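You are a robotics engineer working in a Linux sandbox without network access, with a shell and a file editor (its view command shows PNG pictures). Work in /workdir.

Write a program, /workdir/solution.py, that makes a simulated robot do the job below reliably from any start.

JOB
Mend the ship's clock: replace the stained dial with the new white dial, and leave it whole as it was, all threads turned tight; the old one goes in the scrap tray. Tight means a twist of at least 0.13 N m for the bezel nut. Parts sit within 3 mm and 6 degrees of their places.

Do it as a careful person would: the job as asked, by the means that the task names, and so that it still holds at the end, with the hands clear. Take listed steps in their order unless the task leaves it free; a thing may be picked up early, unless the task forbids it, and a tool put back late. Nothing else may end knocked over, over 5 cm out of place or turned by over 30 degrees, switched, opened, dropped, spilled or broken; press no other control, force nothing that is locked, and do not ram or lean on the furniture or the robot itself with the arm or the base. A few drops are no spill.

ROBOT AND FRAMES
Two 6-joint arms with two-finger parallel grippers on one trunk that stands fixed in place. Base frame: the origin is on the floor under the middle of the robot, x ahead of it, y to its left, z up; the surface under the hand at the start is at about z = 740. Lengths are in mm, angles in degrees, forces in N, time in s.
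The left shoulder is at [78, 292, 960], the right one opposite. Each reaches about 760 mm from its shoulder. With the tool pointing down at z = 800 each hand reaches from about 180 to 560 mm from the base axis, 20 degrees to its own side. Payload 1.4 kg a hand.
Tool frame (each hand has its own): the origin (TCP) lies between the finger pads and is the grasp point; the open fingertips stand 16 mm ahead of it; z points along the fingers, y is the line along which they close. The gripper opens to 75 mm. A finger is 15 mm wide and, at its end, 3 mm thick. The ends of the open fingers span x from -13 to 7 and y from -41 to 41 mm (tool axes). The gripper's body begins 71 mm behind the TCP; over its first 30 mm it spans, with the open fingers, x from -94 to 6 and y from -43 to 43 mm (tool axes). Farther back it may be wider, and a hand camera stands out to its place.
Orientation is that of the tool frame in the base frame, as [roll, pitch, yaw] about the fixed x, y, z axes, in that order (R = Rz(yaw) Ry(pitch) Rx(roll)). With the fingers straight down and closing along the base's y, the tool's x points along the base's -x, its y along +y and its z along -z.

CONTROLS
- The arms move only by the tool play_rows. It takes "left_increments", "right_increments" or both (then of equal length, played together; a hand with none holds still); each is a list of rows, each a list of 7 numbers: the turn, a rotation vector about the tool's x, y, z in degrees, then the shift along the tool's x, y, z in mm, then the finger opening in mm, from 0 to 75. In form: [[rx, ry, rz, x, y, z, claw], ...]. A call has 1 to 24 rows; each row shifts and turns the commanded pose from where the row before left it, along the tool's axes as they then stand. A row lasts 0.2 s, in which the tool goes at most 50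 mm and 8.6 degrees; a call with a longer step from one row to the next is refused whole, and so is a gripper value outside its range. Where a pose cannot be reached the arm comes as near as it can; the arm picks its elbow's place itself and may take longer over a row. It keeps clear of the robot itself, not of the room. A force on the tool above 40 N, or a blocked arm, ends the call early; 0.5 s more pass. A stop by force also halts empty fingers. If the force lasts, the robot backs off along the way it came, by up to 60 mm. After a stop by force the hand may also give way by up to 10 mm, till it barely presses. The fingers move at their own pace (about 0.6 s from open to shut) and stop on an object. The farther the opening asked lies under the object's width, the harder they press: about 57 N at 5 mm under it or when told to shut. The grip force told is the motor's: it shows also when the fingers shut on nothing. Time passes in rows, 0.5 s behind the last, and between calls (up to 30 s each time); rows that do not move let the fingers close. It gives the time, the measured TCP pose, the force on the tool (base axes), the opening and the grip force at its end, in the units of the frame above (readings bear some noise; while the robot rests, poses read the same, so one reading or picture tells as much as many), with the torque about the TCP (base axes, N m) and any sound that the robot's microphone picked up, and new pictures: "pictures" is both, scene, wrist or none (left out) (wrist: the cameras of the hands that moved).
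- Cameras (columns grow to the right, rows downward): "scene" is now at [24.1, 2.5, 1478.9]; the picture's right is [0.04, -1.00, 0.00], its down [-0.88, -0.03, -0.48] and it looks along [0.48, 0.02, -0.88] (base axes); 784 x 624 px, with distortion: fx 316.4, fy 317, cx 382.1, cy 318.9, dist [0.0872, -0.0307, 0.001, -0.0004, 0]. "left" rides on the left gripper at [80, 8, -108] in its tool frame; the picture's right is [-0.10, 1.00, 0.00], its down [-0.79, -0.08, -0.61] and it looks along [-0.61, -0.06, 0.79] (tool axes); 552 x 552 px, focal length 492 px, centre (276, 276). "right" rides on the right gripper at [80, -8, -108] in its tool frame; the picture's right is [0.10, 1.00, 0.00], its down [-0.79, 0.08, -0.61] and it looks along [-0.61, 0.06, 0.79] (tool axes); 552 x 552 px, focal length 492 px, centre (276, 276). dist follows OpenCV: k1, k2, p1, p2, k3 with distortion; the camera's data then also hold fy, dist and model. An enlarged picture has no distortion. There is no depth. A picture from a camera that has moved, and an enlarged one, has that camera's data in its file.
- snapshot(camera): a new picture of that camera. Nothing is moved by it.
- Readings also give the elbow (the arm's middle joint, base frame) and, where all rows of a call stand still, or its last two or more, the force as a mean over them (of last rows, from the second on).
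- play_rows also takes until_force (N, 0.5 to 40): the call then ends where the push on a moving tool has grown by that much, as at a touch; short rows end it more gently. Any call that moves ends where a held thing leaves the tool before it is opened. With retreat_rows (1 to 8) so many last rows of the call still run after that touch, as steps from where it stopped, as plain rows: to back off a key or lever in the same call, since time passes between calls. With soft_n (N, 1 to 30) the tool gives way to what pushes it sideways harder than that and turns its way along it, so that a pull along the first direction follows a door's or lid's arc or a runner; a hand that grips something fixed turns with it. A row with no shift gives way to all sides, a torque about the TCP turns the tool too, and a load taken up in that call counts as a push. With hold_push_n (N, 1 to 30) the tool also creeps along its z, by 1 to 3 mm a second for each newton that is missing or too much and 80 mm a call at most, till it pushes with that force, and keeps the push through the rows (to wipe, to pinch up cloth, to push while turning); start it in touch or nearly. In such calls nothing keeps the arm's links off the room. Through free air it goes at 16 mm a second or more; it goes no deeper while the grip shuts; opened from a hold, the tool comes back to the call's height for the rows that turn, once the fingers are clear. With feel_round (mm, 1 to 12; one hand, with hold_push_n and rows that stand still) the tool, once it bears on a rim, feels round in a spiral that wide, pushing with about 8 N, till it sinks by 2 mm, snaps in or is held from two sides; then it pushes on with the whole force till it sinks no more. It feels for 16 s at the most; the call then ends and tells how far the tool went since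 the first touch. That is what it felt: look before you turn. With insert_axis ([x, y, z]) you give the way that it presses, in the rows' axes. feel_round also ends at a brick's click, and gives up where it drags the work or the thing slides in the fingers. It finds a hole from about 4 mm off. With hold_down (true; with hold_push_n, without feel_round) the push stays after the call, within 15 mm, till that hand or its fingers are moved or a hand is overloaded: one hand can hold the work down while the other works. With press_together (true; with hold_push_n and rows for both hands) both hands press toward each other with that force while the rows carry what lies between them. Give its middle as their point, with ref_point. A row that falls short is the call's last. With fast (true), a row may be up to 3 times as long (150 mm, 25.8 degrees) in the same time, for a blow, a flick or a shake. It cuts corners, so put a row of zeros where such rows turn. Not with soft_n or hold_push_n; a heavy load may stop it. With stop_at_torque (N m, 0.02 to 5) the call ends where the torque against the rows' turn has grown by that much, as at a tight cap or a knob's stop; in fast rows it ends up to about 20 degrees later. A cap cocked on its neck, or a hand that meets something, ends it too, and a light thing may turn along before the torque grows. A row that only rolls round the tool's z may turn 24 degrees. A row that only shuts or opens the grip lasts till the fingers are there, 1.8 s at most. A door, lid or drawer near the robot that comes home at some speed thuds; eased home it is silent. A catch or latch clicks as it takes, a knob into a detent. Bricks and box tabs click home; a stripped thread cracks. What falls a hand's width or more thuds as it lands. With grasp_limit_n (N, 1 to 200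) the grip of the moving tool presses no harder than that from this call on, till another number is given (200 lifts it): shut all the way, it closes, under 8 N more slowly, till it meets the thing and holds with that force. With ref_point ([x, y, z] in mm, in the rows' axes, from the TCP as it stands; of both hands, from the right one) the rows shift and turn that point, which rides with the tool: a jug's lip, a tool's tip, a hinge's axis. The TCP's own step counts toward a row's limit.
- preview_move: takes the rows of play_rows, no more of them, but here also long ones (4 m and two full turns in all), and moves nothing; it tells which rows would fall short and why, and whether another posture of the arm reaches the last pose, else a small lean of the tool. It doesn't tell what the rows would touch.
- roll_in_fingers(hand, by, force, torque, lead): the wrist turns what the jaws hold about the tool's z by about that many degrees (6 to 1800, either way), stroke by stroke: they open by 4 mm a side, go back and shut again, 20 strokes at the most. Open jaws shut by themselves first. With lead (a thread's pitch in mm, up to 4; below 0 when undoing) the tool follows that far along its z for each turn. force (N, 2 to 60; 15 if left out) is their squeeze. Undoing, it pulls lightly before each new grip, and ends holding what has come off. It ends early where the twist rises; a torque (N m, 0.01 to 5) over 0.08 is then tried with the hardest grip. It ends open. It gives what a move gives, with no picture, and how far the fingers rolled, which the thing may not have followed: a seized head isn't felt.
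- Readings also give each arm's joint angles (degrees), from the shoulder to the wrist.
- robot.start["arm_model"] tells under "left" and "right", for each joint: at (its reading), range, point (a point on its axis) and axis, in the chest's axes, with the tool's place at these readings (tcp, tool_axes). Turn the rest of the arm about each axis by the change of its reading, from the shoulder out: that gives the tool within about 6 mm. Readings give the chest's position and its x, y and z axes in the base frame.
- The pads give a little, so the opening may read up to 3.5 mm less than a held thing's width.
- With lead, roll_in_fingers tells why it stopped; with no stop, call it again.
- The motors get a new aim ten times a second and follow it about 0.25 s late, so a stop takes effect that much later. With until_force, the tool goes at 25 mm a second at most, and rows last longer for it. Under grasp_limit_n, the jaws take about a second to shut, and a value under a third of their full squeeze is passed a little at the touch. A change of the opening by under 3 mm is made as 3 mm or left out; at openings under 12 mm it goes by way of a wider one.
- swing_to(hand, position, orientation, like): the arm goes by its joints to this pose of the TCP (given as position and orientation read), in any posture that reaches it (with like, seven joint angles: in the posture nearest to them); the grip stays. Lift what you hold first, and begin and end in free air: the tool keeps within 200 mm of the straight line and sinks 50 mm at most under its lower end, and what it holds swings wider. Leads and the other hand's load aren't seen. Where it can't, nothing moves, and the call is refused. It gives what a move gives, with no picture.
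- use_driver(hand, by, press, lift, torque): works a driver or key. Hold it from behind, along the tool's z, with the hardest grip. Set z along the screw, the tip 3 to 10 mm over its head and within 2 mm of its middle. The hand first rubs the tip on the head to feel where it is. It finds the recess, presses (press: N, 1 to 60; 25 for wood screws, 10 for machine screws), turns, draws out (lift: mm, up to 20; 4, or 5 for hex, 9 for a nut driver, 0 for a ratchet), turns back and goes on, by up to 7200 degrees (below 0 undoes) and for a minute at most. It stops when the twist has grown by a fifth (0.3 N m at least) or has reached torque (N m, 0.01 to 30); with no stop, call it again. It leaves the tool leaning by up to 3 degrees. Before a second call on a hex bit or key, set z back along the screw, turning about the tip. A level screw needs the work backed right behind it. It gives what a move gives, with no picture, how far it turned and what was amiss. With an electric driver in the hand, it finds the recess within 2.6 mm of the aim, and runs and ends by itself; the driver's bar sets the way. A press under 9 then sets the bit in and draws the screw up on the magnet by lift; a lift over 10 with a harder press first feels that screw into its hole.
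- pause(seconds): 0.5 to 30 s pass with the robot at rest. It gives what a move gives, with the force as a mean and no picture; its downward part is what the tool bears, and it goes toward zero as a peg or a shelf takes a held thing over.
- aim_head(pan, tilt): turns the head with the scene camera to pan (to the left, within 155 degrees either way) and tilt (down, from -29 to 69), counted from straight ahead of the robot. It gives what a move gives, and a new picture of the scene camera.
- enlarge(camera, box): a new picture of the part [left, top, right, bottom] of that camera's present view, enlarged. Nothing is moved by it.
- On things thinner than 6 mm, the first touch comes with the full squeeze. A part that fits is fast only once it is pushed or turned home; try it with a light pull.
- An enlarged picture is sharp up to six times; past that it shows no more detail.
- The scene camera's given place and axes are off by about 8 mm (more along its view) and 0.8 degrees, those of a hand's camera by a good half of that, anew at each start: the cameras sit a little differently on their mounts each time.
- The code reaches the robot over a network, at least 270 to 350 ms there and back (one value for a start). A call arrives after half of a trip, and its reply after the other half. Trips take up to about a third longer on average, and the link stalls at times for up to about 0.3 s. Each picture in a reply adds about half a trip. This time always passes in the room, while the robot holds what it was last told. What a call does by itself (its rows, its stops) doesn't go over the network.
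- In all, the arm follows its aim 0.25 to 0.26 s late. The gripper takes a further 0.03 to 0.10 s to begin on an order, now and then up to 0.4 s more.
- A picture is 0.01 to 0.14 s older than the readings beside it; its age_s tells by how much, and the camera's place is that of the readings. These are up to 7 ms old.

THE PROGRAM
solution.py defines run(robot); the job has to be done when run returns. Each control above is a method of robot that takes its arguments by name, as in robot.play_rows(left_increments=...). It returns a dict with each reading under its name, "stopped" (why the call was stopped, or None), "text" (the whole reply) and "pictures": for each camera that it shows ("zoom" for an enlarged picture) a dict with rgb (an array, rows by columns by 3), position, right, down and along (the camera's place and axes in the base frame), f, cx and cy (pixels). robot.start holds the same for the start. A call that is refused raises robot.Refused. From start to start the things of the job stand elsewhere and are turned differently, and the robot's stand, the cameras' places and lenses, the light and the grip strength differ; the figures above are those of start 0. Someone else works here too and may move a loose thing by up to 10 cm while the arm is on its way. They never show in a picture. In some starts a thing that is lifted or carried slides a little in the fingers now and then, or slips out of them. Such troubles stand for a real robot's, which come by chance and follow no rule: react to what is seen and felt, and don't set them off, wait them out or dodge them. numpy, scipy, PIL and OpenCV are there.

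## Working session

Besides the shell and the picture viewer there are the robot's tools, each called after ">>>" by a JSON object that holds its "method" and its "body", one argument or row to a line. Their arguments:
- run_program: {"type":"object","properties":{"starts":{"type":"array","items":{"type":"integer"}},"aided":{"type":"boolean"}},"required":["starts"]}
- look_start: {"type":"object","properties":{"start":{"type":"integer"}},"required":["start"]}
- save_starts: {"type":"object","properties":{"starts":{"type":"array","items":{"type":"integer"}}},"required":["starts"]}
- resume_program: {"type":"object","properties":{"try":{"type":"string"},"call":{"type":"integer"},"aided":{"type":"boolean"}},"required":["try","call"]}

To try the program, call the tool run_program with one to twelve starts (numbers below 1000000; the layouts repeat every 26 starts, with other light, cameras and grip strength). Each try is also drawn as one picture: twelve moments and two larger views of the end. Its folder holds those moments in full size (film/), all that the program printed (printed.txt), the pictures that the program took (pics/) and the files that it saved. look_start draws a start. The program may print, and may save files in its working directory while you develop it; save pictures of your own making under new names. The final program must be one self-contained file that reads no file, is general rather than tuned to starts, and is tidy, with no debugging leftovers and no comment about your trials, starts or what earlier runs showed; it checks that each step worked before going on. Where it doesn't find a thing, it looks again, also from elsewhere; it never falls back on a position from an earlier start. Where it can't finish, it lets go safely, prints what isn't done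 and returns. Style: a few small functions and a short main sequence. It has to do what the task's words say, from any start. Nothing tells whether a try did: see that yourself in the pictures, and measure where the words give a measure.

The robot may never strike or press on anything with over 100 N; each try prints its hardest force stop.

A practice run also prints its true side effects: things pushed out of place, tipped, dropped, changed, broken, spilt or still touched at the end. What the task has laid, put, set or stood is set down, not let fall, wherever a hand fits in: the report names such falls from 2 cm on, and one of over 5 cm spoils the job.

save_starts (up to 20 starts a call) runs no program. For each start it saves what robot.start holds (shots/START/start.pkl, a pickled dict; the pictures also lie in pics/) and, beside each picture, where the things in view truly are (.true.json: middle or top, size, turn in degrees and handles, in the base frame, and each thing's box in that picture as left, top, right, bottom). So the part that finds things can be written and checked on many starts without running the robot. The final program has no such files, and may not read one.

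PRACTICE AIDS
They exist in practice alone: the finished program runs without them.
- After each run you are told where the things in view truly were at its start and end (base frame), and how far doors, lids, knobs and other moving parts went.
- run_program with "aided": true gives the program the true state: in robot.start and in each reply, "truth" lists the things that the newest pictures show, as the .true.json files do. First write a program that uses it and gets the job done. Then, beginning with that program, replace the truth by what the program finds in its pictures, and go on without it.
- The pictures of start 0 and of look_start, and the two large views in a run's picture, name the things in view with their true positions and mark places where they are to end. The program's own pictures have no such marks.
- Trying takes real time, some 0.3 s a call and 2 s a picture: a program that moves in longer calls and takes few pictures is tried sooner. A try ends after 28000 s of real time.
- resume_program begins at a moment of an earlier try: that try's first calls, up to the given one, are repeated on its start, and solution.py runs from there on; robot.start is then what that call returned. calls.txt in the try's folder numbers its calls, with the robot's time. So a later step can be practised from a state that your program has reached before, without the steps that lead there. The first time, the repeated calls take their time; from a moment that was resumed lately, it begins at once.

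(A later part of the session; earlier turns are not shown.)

>>> {"method": "run_program", "body": {
  "starts": [130,131,132,133,134,135,136,137,138,139,140,141]
}}

```text
start 130: the program ran to its end; ended at 1433 s after 567 calls; force stops 0; side effects: none; picture: runs/036_start130/film.png
truly, at the start (base frame, mm): clock case middle [380.0, 77.0, 783.0], turned -106.0 degrees; white dial middle [629.0, 258.0, 745.0], turned -102.0 degrees; glazed bezel middle [365.0, 81.0, 800.0], turned -106.0 degrees; hour hand middle [382.0, 86.0, 792.0], turned -106.0 degrees; minute hand middle [377.0, 63.0, 800.0], turned -106.0 degrees; bezel nut middle [391.0, 10.0, 822.0], turned -106.0 degrees; bezel nut middle [426.0, 128.0, 822.0], turned -106.0 degrees; bezel nut middle [306.0, 99.0, 822.0], turned -106.0 degrees; stained dial middle [376.0, 78.0, 789.0], turned -106.0 degrees; scrap tray top [480.0, -232.0, 744.0], turned -90.0 degrees; scrap tray middle [480.0, -232.0, 748.0], turned -90.0 degrees; steel clamp nut middle [280.0, 472.0, 747.0], turned -90.0 degrees; red lock knob middle [338.0, 472.0, 746.0], turned -90.0 degrees; rest saddle middle [417.0, 474.0, 759.0], turned -90.0 degrees; tailstock middle [508.0, 469.0, 780.0], turned -90.0 degrees
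truly, at the end (base frame, mm): clock case middle [380.0, 77.0, 783.0], turned -105.0 degrees; white dial middle [377.0, 78.0, 789.0], turned -106.0 degrees; glazed bezel middle [366.0, 81.0, 800.0], turned -105.0 degrees; hour hand middle [382.0, 86.0, 792.0], turned -106.0 degrees; minute hand middle [378.0, 63.0, 800.0], turned -105.0 degrees; bezel nut middle [393.0, 10.0, 822.0], turned 65.0 degrees; bezel nut middle [425.0, 129.0, 822.0], turned 71.0 degrees; bezel nut middle [306.0, 98.0, 822.0], turned 58.0 degrees; stained dial middle [486.0, -230.0, 749.0], turned 151.0 degrees; scrap tray top [480.0, -232.0, 744.0], turned -90.0 degrees; steel clamp nut middle [280.0, 472.0, 747.0], turned -90.0 degrees; red lock knob middle [338.0, 472.0, 746.0], turned -90.0 degrees; rest saddle middle [417.0, 474.0, 759.0], turned -90.0 degrees; tail runner middle [350.0, 582.0, 766.0], turned -90.0 degrees; scrap tray middle [480.0, -232.0, 748.0], turned -90.0 degrees; tailstock middle [508.0, 469.0, 780.0], turned -90.0 degrees
install: the white dial is not in the fingers
The clock is mended.

start 131: the program ran to its end; ended at 1614 s after 606 calls; force stops 0; side effects: none; picture: runs/036_start131/film.png
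truly, at the start (base frame, mm): clock case middle [487.0, 65.0, 783.0], turned -110.0 degrees; white dial middle [491.0, 292.0, 745.0], turned -86.0 degrees; glazed bezel middle [472.0, 70.0, 800.0], turned -110.0 degrees; hour hand middle [490.0, 73.0, 792.0], turned -110.0 degrees; minute hand middle [484.0, 51.0, 800.0], turned -110.0 degrees; bezel nut middle [494.0, -3.0, 822.0], turned -110.0 degrees; bezel nut middle [536.0, 113.0, 822.0], turned -110.0 degrees; bezel nut middle [415.0, 91.0, 822.0], turned -110.0 degrees; stained dial middle [483.0, 66.0, 789.0], turned -110.0 degrees; scrap tray top [419.0, -141.0, 744.0], turned -83.0 degrees; scrap tray middle [419.0, -141.0, 748.0], turned -83.0 degrees; red lock knob middle [338.0, 472.0, 746.0], turned -90.0 degrees; steel clamp nut middle [280.0, 472.0, 747.0], turned -90.0 degrees; rest saddle middle [417.0, 474.0, 759.0], turned -90.0 degrees; tailstock middle [508.0, 469.0, 780.0], turned -90.0 degrees; ship clock leaflet middle [710.0, 39.0, 873.0], turned -89.0 degrees
truly, at the end (base frame, mm): clock case middle [487.0, 65.0, 783.0], turned -110.0 degrees; white dial middle [483.0, 66.0, 789.0], turned -111.0 degrees; glazed bezel middle [473.0, 70.0, 800.0], turned -110.0 degrees; hour hand middle [490.0, 73.0, 792.0], turned -111.0 degrees; minute hand middle [485.0, 51.0, 800.0], turned -108.0 degrees; bezel nut middle [494.0, -3.0, 822.0], turned -95.0 degrees; bezel nut middle [536.0, 112.0, 822.0], turned -67.0 degrees; bezel nut middle [415.0, 92.0, 822.0], turned 68.0 degrees; stained dial middle [425.0, -142.0, 749.0], turned -113.0 degrees; scrap tray top [419.0, -141.0, 744.0], turned -83.0 degrees; steel clamp nut middle [280.0, 472.0, 747.0], turned -90.0 degrees; red lock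 knob middle [338.0, 472.0, 746.0], turned -90.0 degrees; rest saddle middle [417.0, 474.0, 759.0], turned -90.0 degrees; tail runner middle [350.0, 582.0, 766.0], turned -90.0 degrees; tailstock middle [508.0, 469.0, 780.0], turned -90.0 degrees; scrap tray middle [419.0, -141.0, 748.0], turned -83.0 degrees
take_off: the bezel does not come up
The clock is mended.

start 132: the program ran to its end; ended at 1403 s after 534 calls; force stops 0; side effects: none; picture: runs/036_start132/film.png
truly, at the start (base frame, mm): clock case middle [390.0, 77.0, 783.0], turned -51.0 degrees; white dial middle [293.0, 304.0, 745.0], turned 162.0 degrees; glazed bezel middle [378.0, 67.0, 800.0], turned -51.0 degrees; hour hand middle [385.0, 83.0, 792.0], turned -51.0 degrees; minute hand middle [401.0, 67.0, 800.0], turned -51.0 degrees; bezel nut middle [452.0, 48.0, 822.0], turned -51.0 degrees; bezel nut middle [374.0, 143.0, 822.0], turned -51.0 degrees; bezel nut middle [331.0, 28.0, 822.0], turned -51.0 degrees; stained dial middle [387.0, 74.0, 789.0], turned -51.0 degrees; scrap tray middle [430.0, -182.0, 748.0], turned -90.0 degrees; ship clock leaflet middle [663.0, 87.0, 873.0], turned -103.0 degrees; red lock knob middle [288.0, 522.0, 746.0], turned -90.0 degrees; steel clamp nut middle [230.0, 522.0, 747.0], turned -90.0 degrees
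truly, at the end (base frame, mm): clock case middle [390.0, 77.0, 783.0], turned -50.0 degrees; white dial middle [387.0, 74.0, 789.0], turned -51.0 degrees; glazed bezel middle [378.0, 67.0, 800.0], turned -51.0 degrees; hour hand middle [384.0, 83.0, 792.0], turned -49.0 degrees; minute hand middle [401.0, 67.0, 800.0], turned -51.0 degrees; bezel nut middle [452.0, 49.0, 822.0], turned 116.0 degrees; bezel nut middle [374.0, 143.0, 822.0], turned 11.0 degrees; bezel nut middle [331.0, 28.0, 822.0], turned 85.0 degrees; stained dial middle [432.0, -183.0, 749.0], turned -134.0 degrees; scrap tray top [430.0, -182.0, 744.0], turned -90.0 degrees; red lock knob middle [288.0, 522.0, 746.0], turned -90.0 degrees; steel clamp nut middle [230.0, 522.0, 747.0], turned -90.0 degrees; rest saddle middle [366.0, 524.0, 759.0], turned -90.0 degrees; tailstock middle [458.0, 519.0, 780.0], turned -90.0 degrees; tail runner middle [300.0, 632.0, 766.0], turned -90.0 degrees; scrap tray middle [430.0, -182.0, 748.0], turned -90.0 degrees
The clock is mended.

start 133: the program ran to its end; ended at 1485 s after 558 calls; force stops 0; side effects: none; picture: runs/036_start133/film.png
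truly, at the start (base frame, mm): clock case middle [390.0, 44.0, 783.0], turned -43.0 degrees; white dial middle [395.0, 244.0, 745.0], turned 92.0 degrees; glazed bezel middle [380.0, 33.0, 800.0], turned -43.0 degrees; hour hand middle [384.0, 50.0, 792.0], turned -43.0 degrees; minute hand middle [402.0, 36.0, 800.0], turned -43.0 degrees; bezel nut middle [456.0, 24.0, 822.0], turned -43.0 degrees; bezel nut middle [366.0, 108.0, 822.0], turned -43.0 degrees; bezel nut middle [338.0, -12.0, 822.0], turned -43.0 degrees; stained dial middle [388.0, 41.0, 789.0], turned -43.0 degrees; scrap tray top [530.0, -182.0, 744.0], turned -90.0 degrees; scrap tray middle [530.0, -182.0, 748.0], turned -90.0 degrees
truly, at the end (base frame, mm): clock case middle [391.0, 44.0, 783.0], turned -43.0 degrees; white dial middle [388.0, 41.0, 789.0], turned -43.0 degrees; glazed bezel middle [381.0, 33.0, 800.0], turned -43.0 degrees; hour hand middle [384.0, 50.0, 792.0], turned -43.0 degrees; minute hand middle [403.0, 36.0, 800.0], turned -43.0 degrees; bezel nut middle [456.0, 24.0, 822.0], turned 7.0 degrees; bezel nut middle [366.0, 108.0, 822.0], turned 116.0 degrees; bezel nut middle [339.0, -12.0, 822.0], turned 125.0 degrees; stained dial middle [537.0, -178.0, 749.0], turned -87.0 degrees; scrap tray top [530.0, -182.0, 744.0], turned -90.0 degrees; steel clamp nut middle [330.0, 522.0, 747.0], turned -90.0 degrees; rest saddle middle [467.0, 524.0, 759.0], turned -90.0 degrees; tail runner middle [400.0, 632.0, 766.0], turned -90.0 degrees; scrap tray middle [530.0, -182.0, 748.0], turned -90.0 degrees; tailstock middle [558.0, 519.0, 780.0], turned -90.0 degrees; step chuck middle [400.0, 747.0, 766.0], turned -90.0 degrees
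The clock is mended.

start 134: the program ran to its end; ended at 1462 s after 563 calls; force stops 0; side effects: none; picture: runs/036_start134/film.png
truly, at the start (base frame, mm): clock case middle [324.0, -9.0, 783.0], turned -130.0 degrees; white dial middle [431.0, 179.0, 745.0], turned -179.0 degrees; glazed bezel middle [313.0, 0.0, 800.0], turned -130.0 degrees; hour hand middle [330.0, -3.0, 792.0], turned -130.0 degrees; minute hand middle [317.0, -22.0, 800.0], turned -130.0 degrees; bezel nut middle [308.0, -76.0, 822.0], turned -130.0 degrees; bezel nut middle [387.0, 18.0, 822.0], turned -130.0 degrees; bezel nut middle [266.0, 40.0, 822.0], turned -130.0 degrees; stained dial middle [322.0, -7.0, 789.0], turned -130.0 degrees; scrap tray top [480.0, -232.0, 744.0], turned -90.0 degrees; scrap tray middle [480.0, -232.0, 748.0], turned -90.0 degrees
truly, at the end (base frame, mm): clock case middle [325.0, -9.0, 783.0], turned -130.0 degrees; white dial middle [322.0, -7.0, 789.0], turned -130.0 degrees; glazed bezel middle [313.0, 1.0, 800.0], turned -130.0 degrees; hour hand middle [330.0, -2.0, 792.0], turned -129.0 degrees; minute hand middle [317.0, -21.0, 800.0], turned -130.0 degrees; bezel nut middle [308.0, -75.0, 822.0], turned -2.0 degrees; bezel nut middle [387.0, 19.0, 822.0], turned 39.0 degrees; bezel nut middle [266.0, 40.0, 822.0], turned 45.0 degrees; stained dial middle [488.0, -229.0, 749.0], turned -154.0 degrees; scrap tray top [480.0, -232.0, 744.0], turned -90.0 degrees; steel clamp nut middle [280.0, 472.0, 747.0], turned -90.0 degrees; red lock knob middle [338.0, 472.0, 746.0], turned -90.0 degrees; rest saddle middle [417.0, 474.0, 759.0], turned -90.0 degrees; tail runner middle [350.0, 582.0, 766.0], turned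 -90.0 degrees; tailstock middle [508.0, 469.0, 780.0], turned -90.0 degrees; scrap tray middle [480.0, -232.0, 748.0], turned -90.0 degrees
The clock is mended.

start 135: the program ran to its end; ended at 1579 s after 591 calls; force stops 0; side effects: none; picture: runs/036_start135/film.png
truly, at the start (base frame, mm): clock case middle [368.0, -29.0, 783.0], turned -115.0 degrees; white dial middle [368.0, 195.0, 745.0], turned 9.0 degrees; glazed bezel middle [354.0, -22.0, 800.0], turned -115.0 degrees; hour hand middle [371.0, -21.0, 792.0], turned -115.0 degrees; minute hand middle [364.0, -43.0, 800.0], turned -115.0 degrees; bezel nut middle [369.0, -97.0, 822.0], turned -115.0 degrees; bezel nut middle [421.0, 15.0, 822.0], turned -115.0 degrees; bezel nut middle [298.0, 3.0, 822.0], turned -115.0 degrees; stained dial middle [365.0, -27.0, 789.0], turned -115.0 degrees; scrap tray top [430.0, -232.0, 744.0], turned -90.0 degrees; scrap tray middle [430.0, -232.0, 748.0], turned -90.0 degrees; ship clock leaflet middle [663.0, 76.0, 873.0], turned -89.0 degrees; rest saddle middle [367.0, 474.0, 759.0], turned -90.0 degrees
truly, at the end (base frame, mm): clock case middle [368.0, -28.0, 783.0], turned -115.0 degrees; white dial middle [365.0, -26.0, 789.0], turned -115.0 degrees; glazed bezel middle [355.0, -22.0, 800.0], turned -115.0 degrees; hour hand middle [372.0, -20.0, 792.0], turned -116.0 degrees; minute hand middle [364.0, -42.0, 800.0], turned -115.0 degrees; bezel nut middle [370.0, -96.0, 822.0], turned -13.0 degrees; bezel nut middle [421.0, 15.0, 822.0], turned 97.0 degrees; bezel nut middle [299.0, 4.0, 822.0], turned 39.0 degrees; stained dial middle [444.0, -233.0, 749.0], turned -142.0 degrees; scrap tray top [430.0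, -232.0, 744.0], turned -90.0 degrees; red lock knob middle [288.0, 472.0, 746.0], turned -90.0 degrees; steel clamp nut middle [230.0, 472.0, 747.0], turned -90.0 degrees; rest saddle middle [367.0, 474.0, 759.0], turned -90.0 degrees; tail runner middle [300.0, 582.0, 766.0], turned -90.0 degrees; tailstock middle [458.0, 469.0, 780.0], turned -90.0 degrees; scrap tray middle [430.0, -232.0, 748.0], turned -90.0 degrees
The clock is mended.

start 136: the program ran to its end; ended at 1531 s after 592 calls; force stops 0; side effects: none; picture: runs/036_start136/film.png
truly, at the start (base frame, mm): clock case middle [273.0, 100.0, 783.0], turned -96.0 degrees; white dial middle [399.0, -74.0, 745.0], turned 17.0 degrees; glazed bezel middle [258.0, 102.0, 800.0], turned -96.0 degrees; hour hand middle [274.0, 109.0, 792.0], turned -96.0 degrees; minute hand middle [273.0, 86.0, 800.0], turned -96.0 degrees; bezel nut middle [296.0, 36.0, 822.0], turned -96.0 degrees; bezel nut middle [309.0, 158.0, 822.0], turned -96.0 degrees; bezel nut middle [197.0, 109.0, 822.0], turned -96.0 degrees; stained dial middle [269.0, 101.0, 789.0], turned -96.0 degrees; scrap tray top [430.0, -232.0, 744.0], turned -90.0 degrees; scrap tray middle [430.0, -232.0, 748.0], turned -90.0 degrees; red lock knob middle [288.0, 472.0, 746.0], turned -90.0 degrees; rest saddle middle [367.0, 474.0, 759.0], turned -90.0 degrees; steel clamp nut middle [230.0, 472.0, 747.0], turned -90.0 degrees; tailstock middle [458.0, 469.0, 780.0], turned -90.0 degrees; tail runner middle [300.0, 582.0, 766.0], turned -90.0 degrees
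truly, at the end (base frame, mm): clock case middle [273.0, 100.0, 783.0], turned -96.0 degrees; white dial middle [269.0, 101.0, 789.0], turned -97.0 degrees; glazed bezel middle [258.0, 102.0, 800.0], turned -96.0 degrees; hour hand middle [274.0, 109.0, 792.0], turned -96.0 degrees; minute hand middle [273.0, 85.0, 800.0], turned -96.0 degrees; bezel nut middle [296.0, 36.0, 822.0], turned 20.0 degrees; bezel nut middle [309.0, 158.0, 822.0], turned 38.0 degrees; bezel nut middle [197.0, 109.0, 822.0], turned -19.0 degrees; stained dial middle [438.0, -229.0, 749.0], turned -142.0 degrees; scrap tray top [430.0, -232.0, 744.0], turned -90.0 degrees; red lock knob middle [288.0, 472.0, 746.0], turned -90.0 degrees; steel clamp nut middle [230.0, 472.0, 747.0], turned -90.0 degrees; rest saddle middle [367.0, 474.0, 759.0], turned -90.0 degrees; tail runner middle [300.0, 582.0, 766.0], turned -90.0 degrees; tailstock middle [458.0, 469.0, 780.0], turned -90.0 degrees; scrap tray middle [430.0, -232.0, 748.0], turned -90.0 degrees
The clock is mended.

start 137: the program ran to its end; ended at 1585 s after 586 calls; force stops 0; side effects: none; picture: runs/036_start137/film.png
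truly, at the start (base frame, mm): clock case middle [362.0, -40.0, 783.0], turned -114.0 degrees; white dial middle [446.0, 158.0, 745.0], turned -66.0 degrees; glazed bezel middle [348.0, -33.0, 800.0], turned -114.0 degrees; hour hand middle [365.0, -32.0, 792.0], turned -114.0 degrees; minute hand middle [358.0, -54.0, 800.0], turned -114.0 degrees; bezel nut middle [364.0, -108.0, 822.0], turned -114.0 degrees; bezel nut middle [414.0, 4.0, 822.0], turned -114.0 degrees; bezel nut middle [292.0, -8.0, 822.0], turned -114.0 degrees; stained dial middle [358.0, -38.0, 789.0], turned -114.0 degrees; scrap tray top [430.0, -232.0, 744.0], turned -90.0 degrees; scrap tray middle [430.0, -232.0, 748.0], turned -90.0 degrees; ship clock leaflet middle [648.0, 69.0, 873.0], turned -87.0 degrees; rest saddle middle [367.0, 474.0, 759.0], turned -90.0 degrees
truly, at the end (base frame, mm): clock case middle [361.0, -39.0, 783.0], turned -113.0 degrees; white dial middle [358.0, -37.0, 789.0], turned -114.0 degrees; glazed bezel middle [347.0, -33.0, 800.0], turned -113.0 degrees; hour hand middle [365.0, -31.0, 792.0], turned -113.0 degrees; minute hand middle [357.0, -53.0, 800.0], turned -112.0 degrees; bezel nut middle [364.0, -108.0, 822.0], turned -12.0 degrees; bezel nut middle [413.0, 5.0, 822.0], turned 28.0 degrees; bezel nut middle [291.0, -9.0, 822.0], turned 48.0 degrees; stained dial middle [433.0, -231.0, 749.0], turned -149.0 degrees; scrap tray top [430.0, -232.0, 744.0], turned -90.0 degrees; red lock knob middle [288.0, 472.0, 746.0], turned -90.0 degrees; steel clamp nut middle [230.0, 472.0, 747.0], turned -90.0 degrees; rest saddle middle [367.0, 474.0, 759.0], turned -90.0 degrees; tail runner middle [300.0, 582.0, 766.0], turned -90.0 degrees; tailstock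 middle [458.0, 469.0, 780.0], turned -90.0 degrees; scrap tray middle [430.0, -232.0, 748.0], turned -90.0 degrees
take_off: stopped in row 4 (right hand): the held thing left the tool; the commanded pose is now the measured one
scrap: stopped in row 6 (right hand): the held thing left the tool; the commanded pose is now the measured one
The clock is mended.

start 138: the program ran to its end; ended at 1412 s after 535 calls; force stops 0; side effects: none; picture: runs/036_start138/film.png
truly, at the start (base frame, mm): clock case middle [373.0, 98.0, 783.0], turned -56.0 degrees; white dial middle [345.0, 285.0, 745.0], turned 19.0 degrees; glazed bezel middle [360.0, 89.0, 800.0], turned -56.0 degrees; hour hand middle [368.0, 105.0, 792.0], turned -56.0 degrees; minute hand middle [382.0, 87.0, 800.0], turned -56.0 degrees; bezel nut middle [432.0, 63.0, 822.0], turned -56.0 degrees; bezel nut middle [364.0, 165.0, 822.0], turned -56.0 degrees; bezel nut middle [309.0, 55.0, 822.0], turned -56.0 degrees; stained dial middle [370.0, 96.0, 789.0], turned -56.0 degrees; scrap tray top [430.0, -182.0, 744.0], turned -90.0 degrees; scrap tray middle [430.0, -182.0, 748.0], turned -90.0 degrees; ship clock leaflet middle [655.0, 151.0, 873.0], turned -78.0 degrees
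truly, at the end (base frame, mm): clock case middle [372.0, 98.0, 783.0], turned -56.0 degrees; white dial middle [370.0, 96.0, 789.0], turned -57.0 degrees; glazed bezel middle [359.0, 90.0, 800.0], turned -56.0 degrees; hour hand middle [367.0, 105.0, 792.0], turned -57.0 degrees; minute hand middle [382.0, 87.0, 800.0], turned -56.0 degrees; bezel nut middle [431.0, 64.0, 822.0], turned 146.0 degrees; bezel nut middle [363.0, 166.0, 822.0], turned 114.0 degrees; bezel nut middle [309.0, 55.0, 822.0], turned 106.0 degrees; stained dial middle [433.0, -182.0, 749.0], turned -140.0 degrees; scrap tray top [430.0, -182.0, 744.0], turned -90.0 degrees; red lock knob middle [288.0, 522.0, 746.0], turned -90.0 degrees; steel clamp nut middle [230.0, 522.0, 747.0], turned -90.0 degrees; rest saddle middle [367.0, 524.0, 759.0], turned -90.0 degrees; tail runner middle [300.0, 632.0, 766.0], turned -90.0 degrees; tailstock middle [458.0, 519.0, 780.0], turned -90.0 degrees; scrap tray middle [430.0, -182.0, 748.0], turned -90.0 degrees
The clock is mended.

start 139: the program ran to its end; ended at 1445 s after 544 calls; force stops 0; side effects: none; picture: runs/036_start139/film.png
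truly, at the start (base frame, mm): clock case middle [407.0, 48.0, 783.0], turned -48.0 degrees; white dial middle [389.0, 374.0, 745.0], turned 149.0 degrees; glazed bezel middle [395.0, 38.0, 800.0], turned -48.0 degrees; hour hand middle [401.0, 54.0, 792.0], turned -48.0 degrees; minute hand middle [418.0, 38.0, 800.0], turned -48.0 degrees; bezel nut middle [470.0, 22.0, 822.0], turned -48.0 degrees; bezel nut middle [388.0, 114.0, 822.0], turned -48.0 degrees; bezel nut middle [350.0, -3.0, 822.0], turned -48.0 degrees; stained dial middle [404.0, 45.0, 789.0], turned -48.0 degrees; scrap tray top [430.0, -182.0, 744.0], turned -90.0 degrees; scrap tray middle [430.0, -182.0, 748.0], turned -90.0 degrees; ship clock leaflet middle [693.0, -6.0, 873.0], turned -97.0 degrees
truly, at the end (base frame, mm): clock case middle [407.0, 48.0, 783.0], turned -48.0 degrees; white dial middle [404.0, 46.0, 789.0], turned -49.0 degrees; glazed bezel middle [395.0, 38.0, 800.0], turned -49.0 degrees; hour hand middle [401.0, 54.0, 792.0], turned -48.0 degrees; minute hand middle [418.0, 38.0, 800.0], turned -48.0 degrees; bezel nut middle [470.0, 22.0, 822.0], turned 75.0 degrees; bezel nut middle [388.0, 114.0, 822.0], turned 96.0 degrees; bezel nut middle [349.0, -3.0, 822.0], turned 116.0 degrees; stained dial middle [431.0, -185.0, 749.0], turned -35.0 degrees; scrap tray top [430.0, -182.0, 744.0], turned -90.0 degrees; red lock knob middle [288.0, 522.0, 746.0], turned -90.0 degrees; steel clamp nut middle [230.0, 522.0, 747.0], turned -90.0 degrees; rest saddle middle [367.0, 524.0, 759.0], turned -90.0 degrees; tailstock middle [458.0, 519.0, 780.0], turned -90.0 degrees; tail runner middle [300.0, 632.0, 766.0], turned -90.0 degrees; scrap tray middle [430.0, -182.0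, 748.0], turned -90.0 degrees
The clock is mended.

start 140: the program ran to its end; ended at 1427 s after 560 calls; force stops 0; side effects: none; picture: runs/036_start140/film.png
truly, at the start (base frame, mm): clock case middle [367.0, 73.0, 783.0], turned -91.0 degrees; white dial middle [581.0, 212.0, 745.0], turned -98.0 degrees; glazed bezel middle [352.0, 73.0, 800.0], turned -91.0 degrees; hour hand middle [367.0, 82.0, 792.0], turned -91.0 degrees; minute hand middle [369.0, 58.0, 800.0], turned -91.0 degrees; bezel nut middle [396.0, 11.0, 822.0], turned -91.0 degrees; bezel nut middle [398.0, 134.0, 822.0], turned -91.0 degrees; bezel nut middle [290.0, 74.0, 822.0], turned -91.0 degrees; stained dial middle [363.0, 73.0, 789.0], turned -91.0 degrees; red lock knob middle [338.0, 472.0, 746.0], turned -90.0 degrees; steel clamp nut middle [280.0, 472.0, 747.0], turned -90.0 degrees; rest saddle middle [417.0, 474.0, 759.0], turned -90.0 degrees; tailstock middle [508.0, 469.0, 780.0], turned -90.0 degrees; scrap tray middle [480.0, -232.0, 748.0], turned -90.0 degrees; tail runner middle [350.0, 582.0, 766.0], turned -90.0 degrees
truly, at the end (base frame, mm): clock case middle [367.0, 73.0, 783.0], turned -90.0 degrees; white dial middle [364.0, 73.0, 789.0], turned -90.0 degrees; glazed bezel middle [352.0, 73.0, 800.0], turned -90.0 degrees; hour hand middle [367.0, 81.0, 792.0], turned -90.0 degrees; minute hand middle [369.0, 58.0, 800.0], turned -89.0 degrees; bezel nut middle [397.0, 11.0, 822.0], turned 26.0 degrees; bezel nut middle [397.0, 134.0, 822.0], turned 44.0 degrees; bezel nut middle [291.0, 73.0, 822.0], turned 47.0 degrees; stained dial middle [478.0, -236.0, 749.0], turned -73.0 degrees; scrap tray top [480.0, -232.0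, 744.0], turned -90.0 degrees; steel clamp nut middle [280.0, 472.0, 747.0], turned -90.0 degrees; red lock knob middle [338.0, 472.0, 746.0], turned -90.0 degrees; rest saddle middle [417.0, 474.0, 759.0], turned -90.0 degrees; tail runner middle [350.0, 582.0, 766.0], turned -90.0 degrees; tailstock middle [508.0, 469.0, 780.0], turned -90.0 degrees; scrap tray middle [480.0, -232.0, 748.0], turned -90.0 degrees
The clock is mended.

start 141: the program ran to its end; ended at 1462 s after 556 calls; force stops 0; side effects: none; picture: runs/036_start141/film.png
truly, at the start (base frame, mm): clock case middle [319.0, 55.0, 783.0], turned -63.0 degrees; white dial middle [438.0, 275.0, 745.0], turned -23.0 degrees; glazed bezel middle [305.0, 48.0, 800.0], turned -63.0 degrees; hour hand middle [315.0, 63.0, 792.0], turned -63.0 degrees; minute hand middle [327.0, 43.0, 800.0], turned -63.0 degrees; bezel nut middle [373.0, 14.0, 822.0], turned -63.0 degrees; bezel nut middle [318.0, 124.0, 822.0], turned -63.0 degrees; bezel nut middle [250.0, 21.0, 822.0], turned -63.0 degrees; stained dial middle [315.0, 54.0, 789.0], turned -63.0 degrees; scrap tray middle [430.0, -182.0, 748.0], turned -90.0 degrees; red lock knob middle [288.0, 522.0, 746.0], turned -90.0 degrees; steel clamp nut middle [230.0, 522.0, 747.0], turned -90.0 degrees; rest saddle middle [367.0, 524.0, 759.0], turned -90.0 degrees
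truly, at the end (base frame, mm): clock case middle [318.0, 55.0, 783.0], turned -63.0 degrees; white dial middle [315.0, 54.0, 789.0], turned -63.0 degrees; glazed bezel middle [305.0, 48.0, 800.0], turned -63.0 degrees; hour hand middle [315.0, 63.0, 792.0], turned -64.0 degrees; minute hand middle [327.0, 43.0, 800.0], turned -64.0 degrees; bezel nut middle [373.0, 14.0, 822.0], turned 53.0 degrees; bezel nut middle [318.0, 124.0, 822.0], turned 105.0 degrees; bezel nut middle [250.0, 21.0, 822.0], turned 140.0 degrees; stained dial middle [439.0, -184.0, 749.0], turned -111.0 degrees; scrap tray top [430.0, -182.0, 744.0], turned -90.0 degrees; red lock knob middle [288.0, 522.0, 746.0], turned -90.0 degrees; steel clamp nut middle [230.0, 522.0, 747.0], turned -90.0 degrees; rest saddle middle [367.0, 524.0, 759.0], turned -90.0 degrees; tail runner middle [300.0, 632.0, 766.0], turned -90.0 degrees; tailstock middle [458.0, 519.0, 780.0], turned -90.0 degrees; scrap tray middle [430.0, -182.0, 748.0], turned -90.0 degrees
install: the bezel is not in its place
The clock is mended.
```

View /workdir/runs/036_start137/film.png

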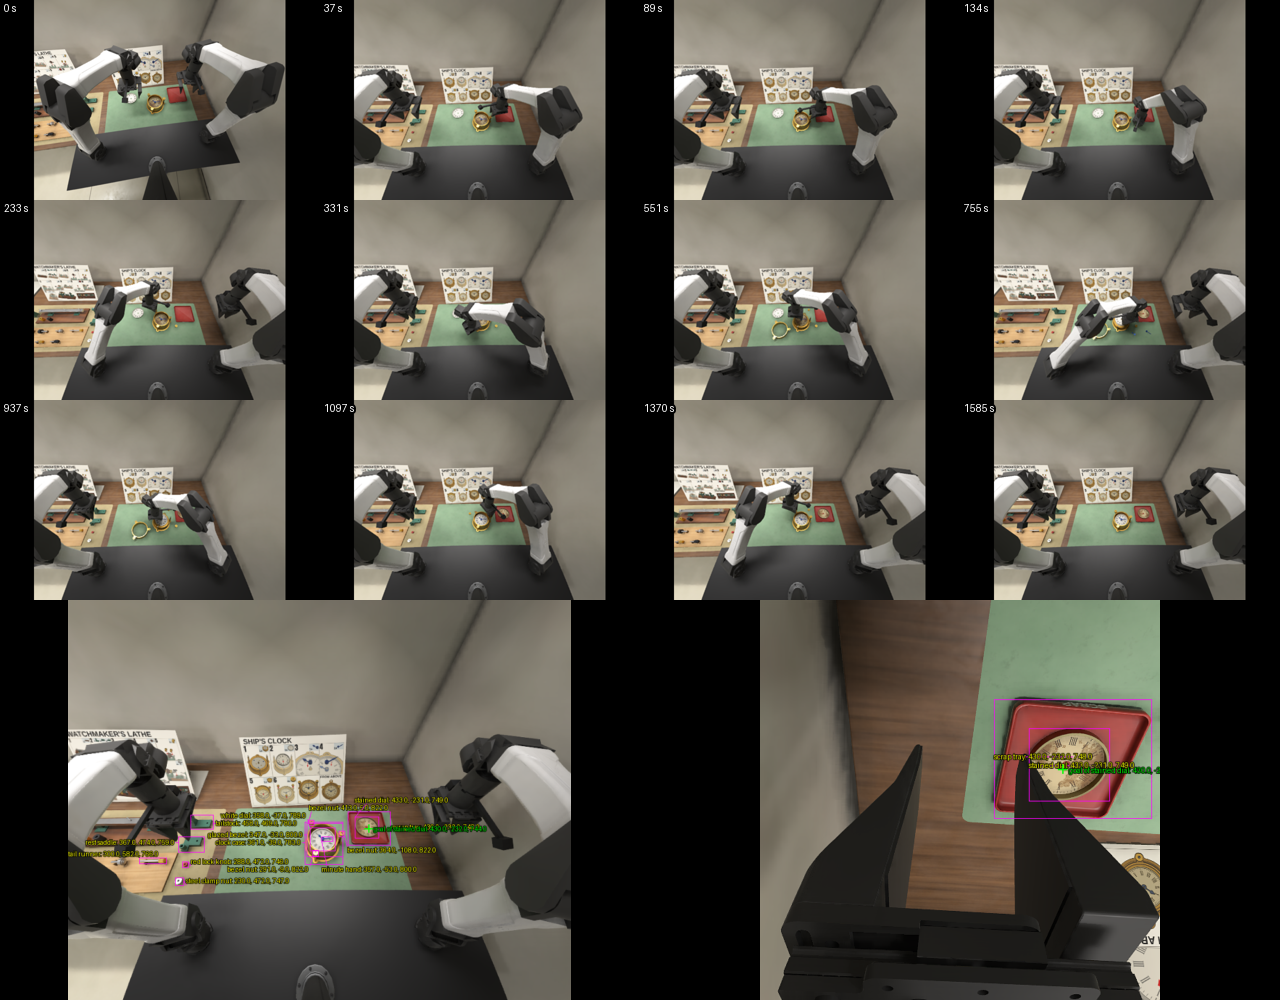

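```bash
cd /workdir; ls runs/036_start137; grep -n "0.25" runs/036_start137/calls.txt | cut -c1-260 | tail -8; tail -5 runs/036_start137/calls.txt | cut -c1-300; cat runs/036_start137/printed.txt; ls runs/036_start137/film
```

```text
calls.txt
film
film.png
pics
printed.txt
solution.py
582 1575.0 s play_rows
583 1575.3 s snapshot
584 1576.2 s enlarge
585 1579.6 s play_rows
586 1585.3 s play_rows
take_off: stopped in row 4 (right hand): the held thing left the tool; the commanded pose is now the measured one
scrap: stopped in row 6 (right hand): the held thing left the tool; the commanded pose is now the measured one
The clock is mended.
00_0s.png
01_37s.png
02_89s.png
03_134s.png
04_233s.png
05_331s.png
06_551s.png
07_755s.png
08_937s.png
09_1097s.png
10_1370s.png
11_1585s.png
```

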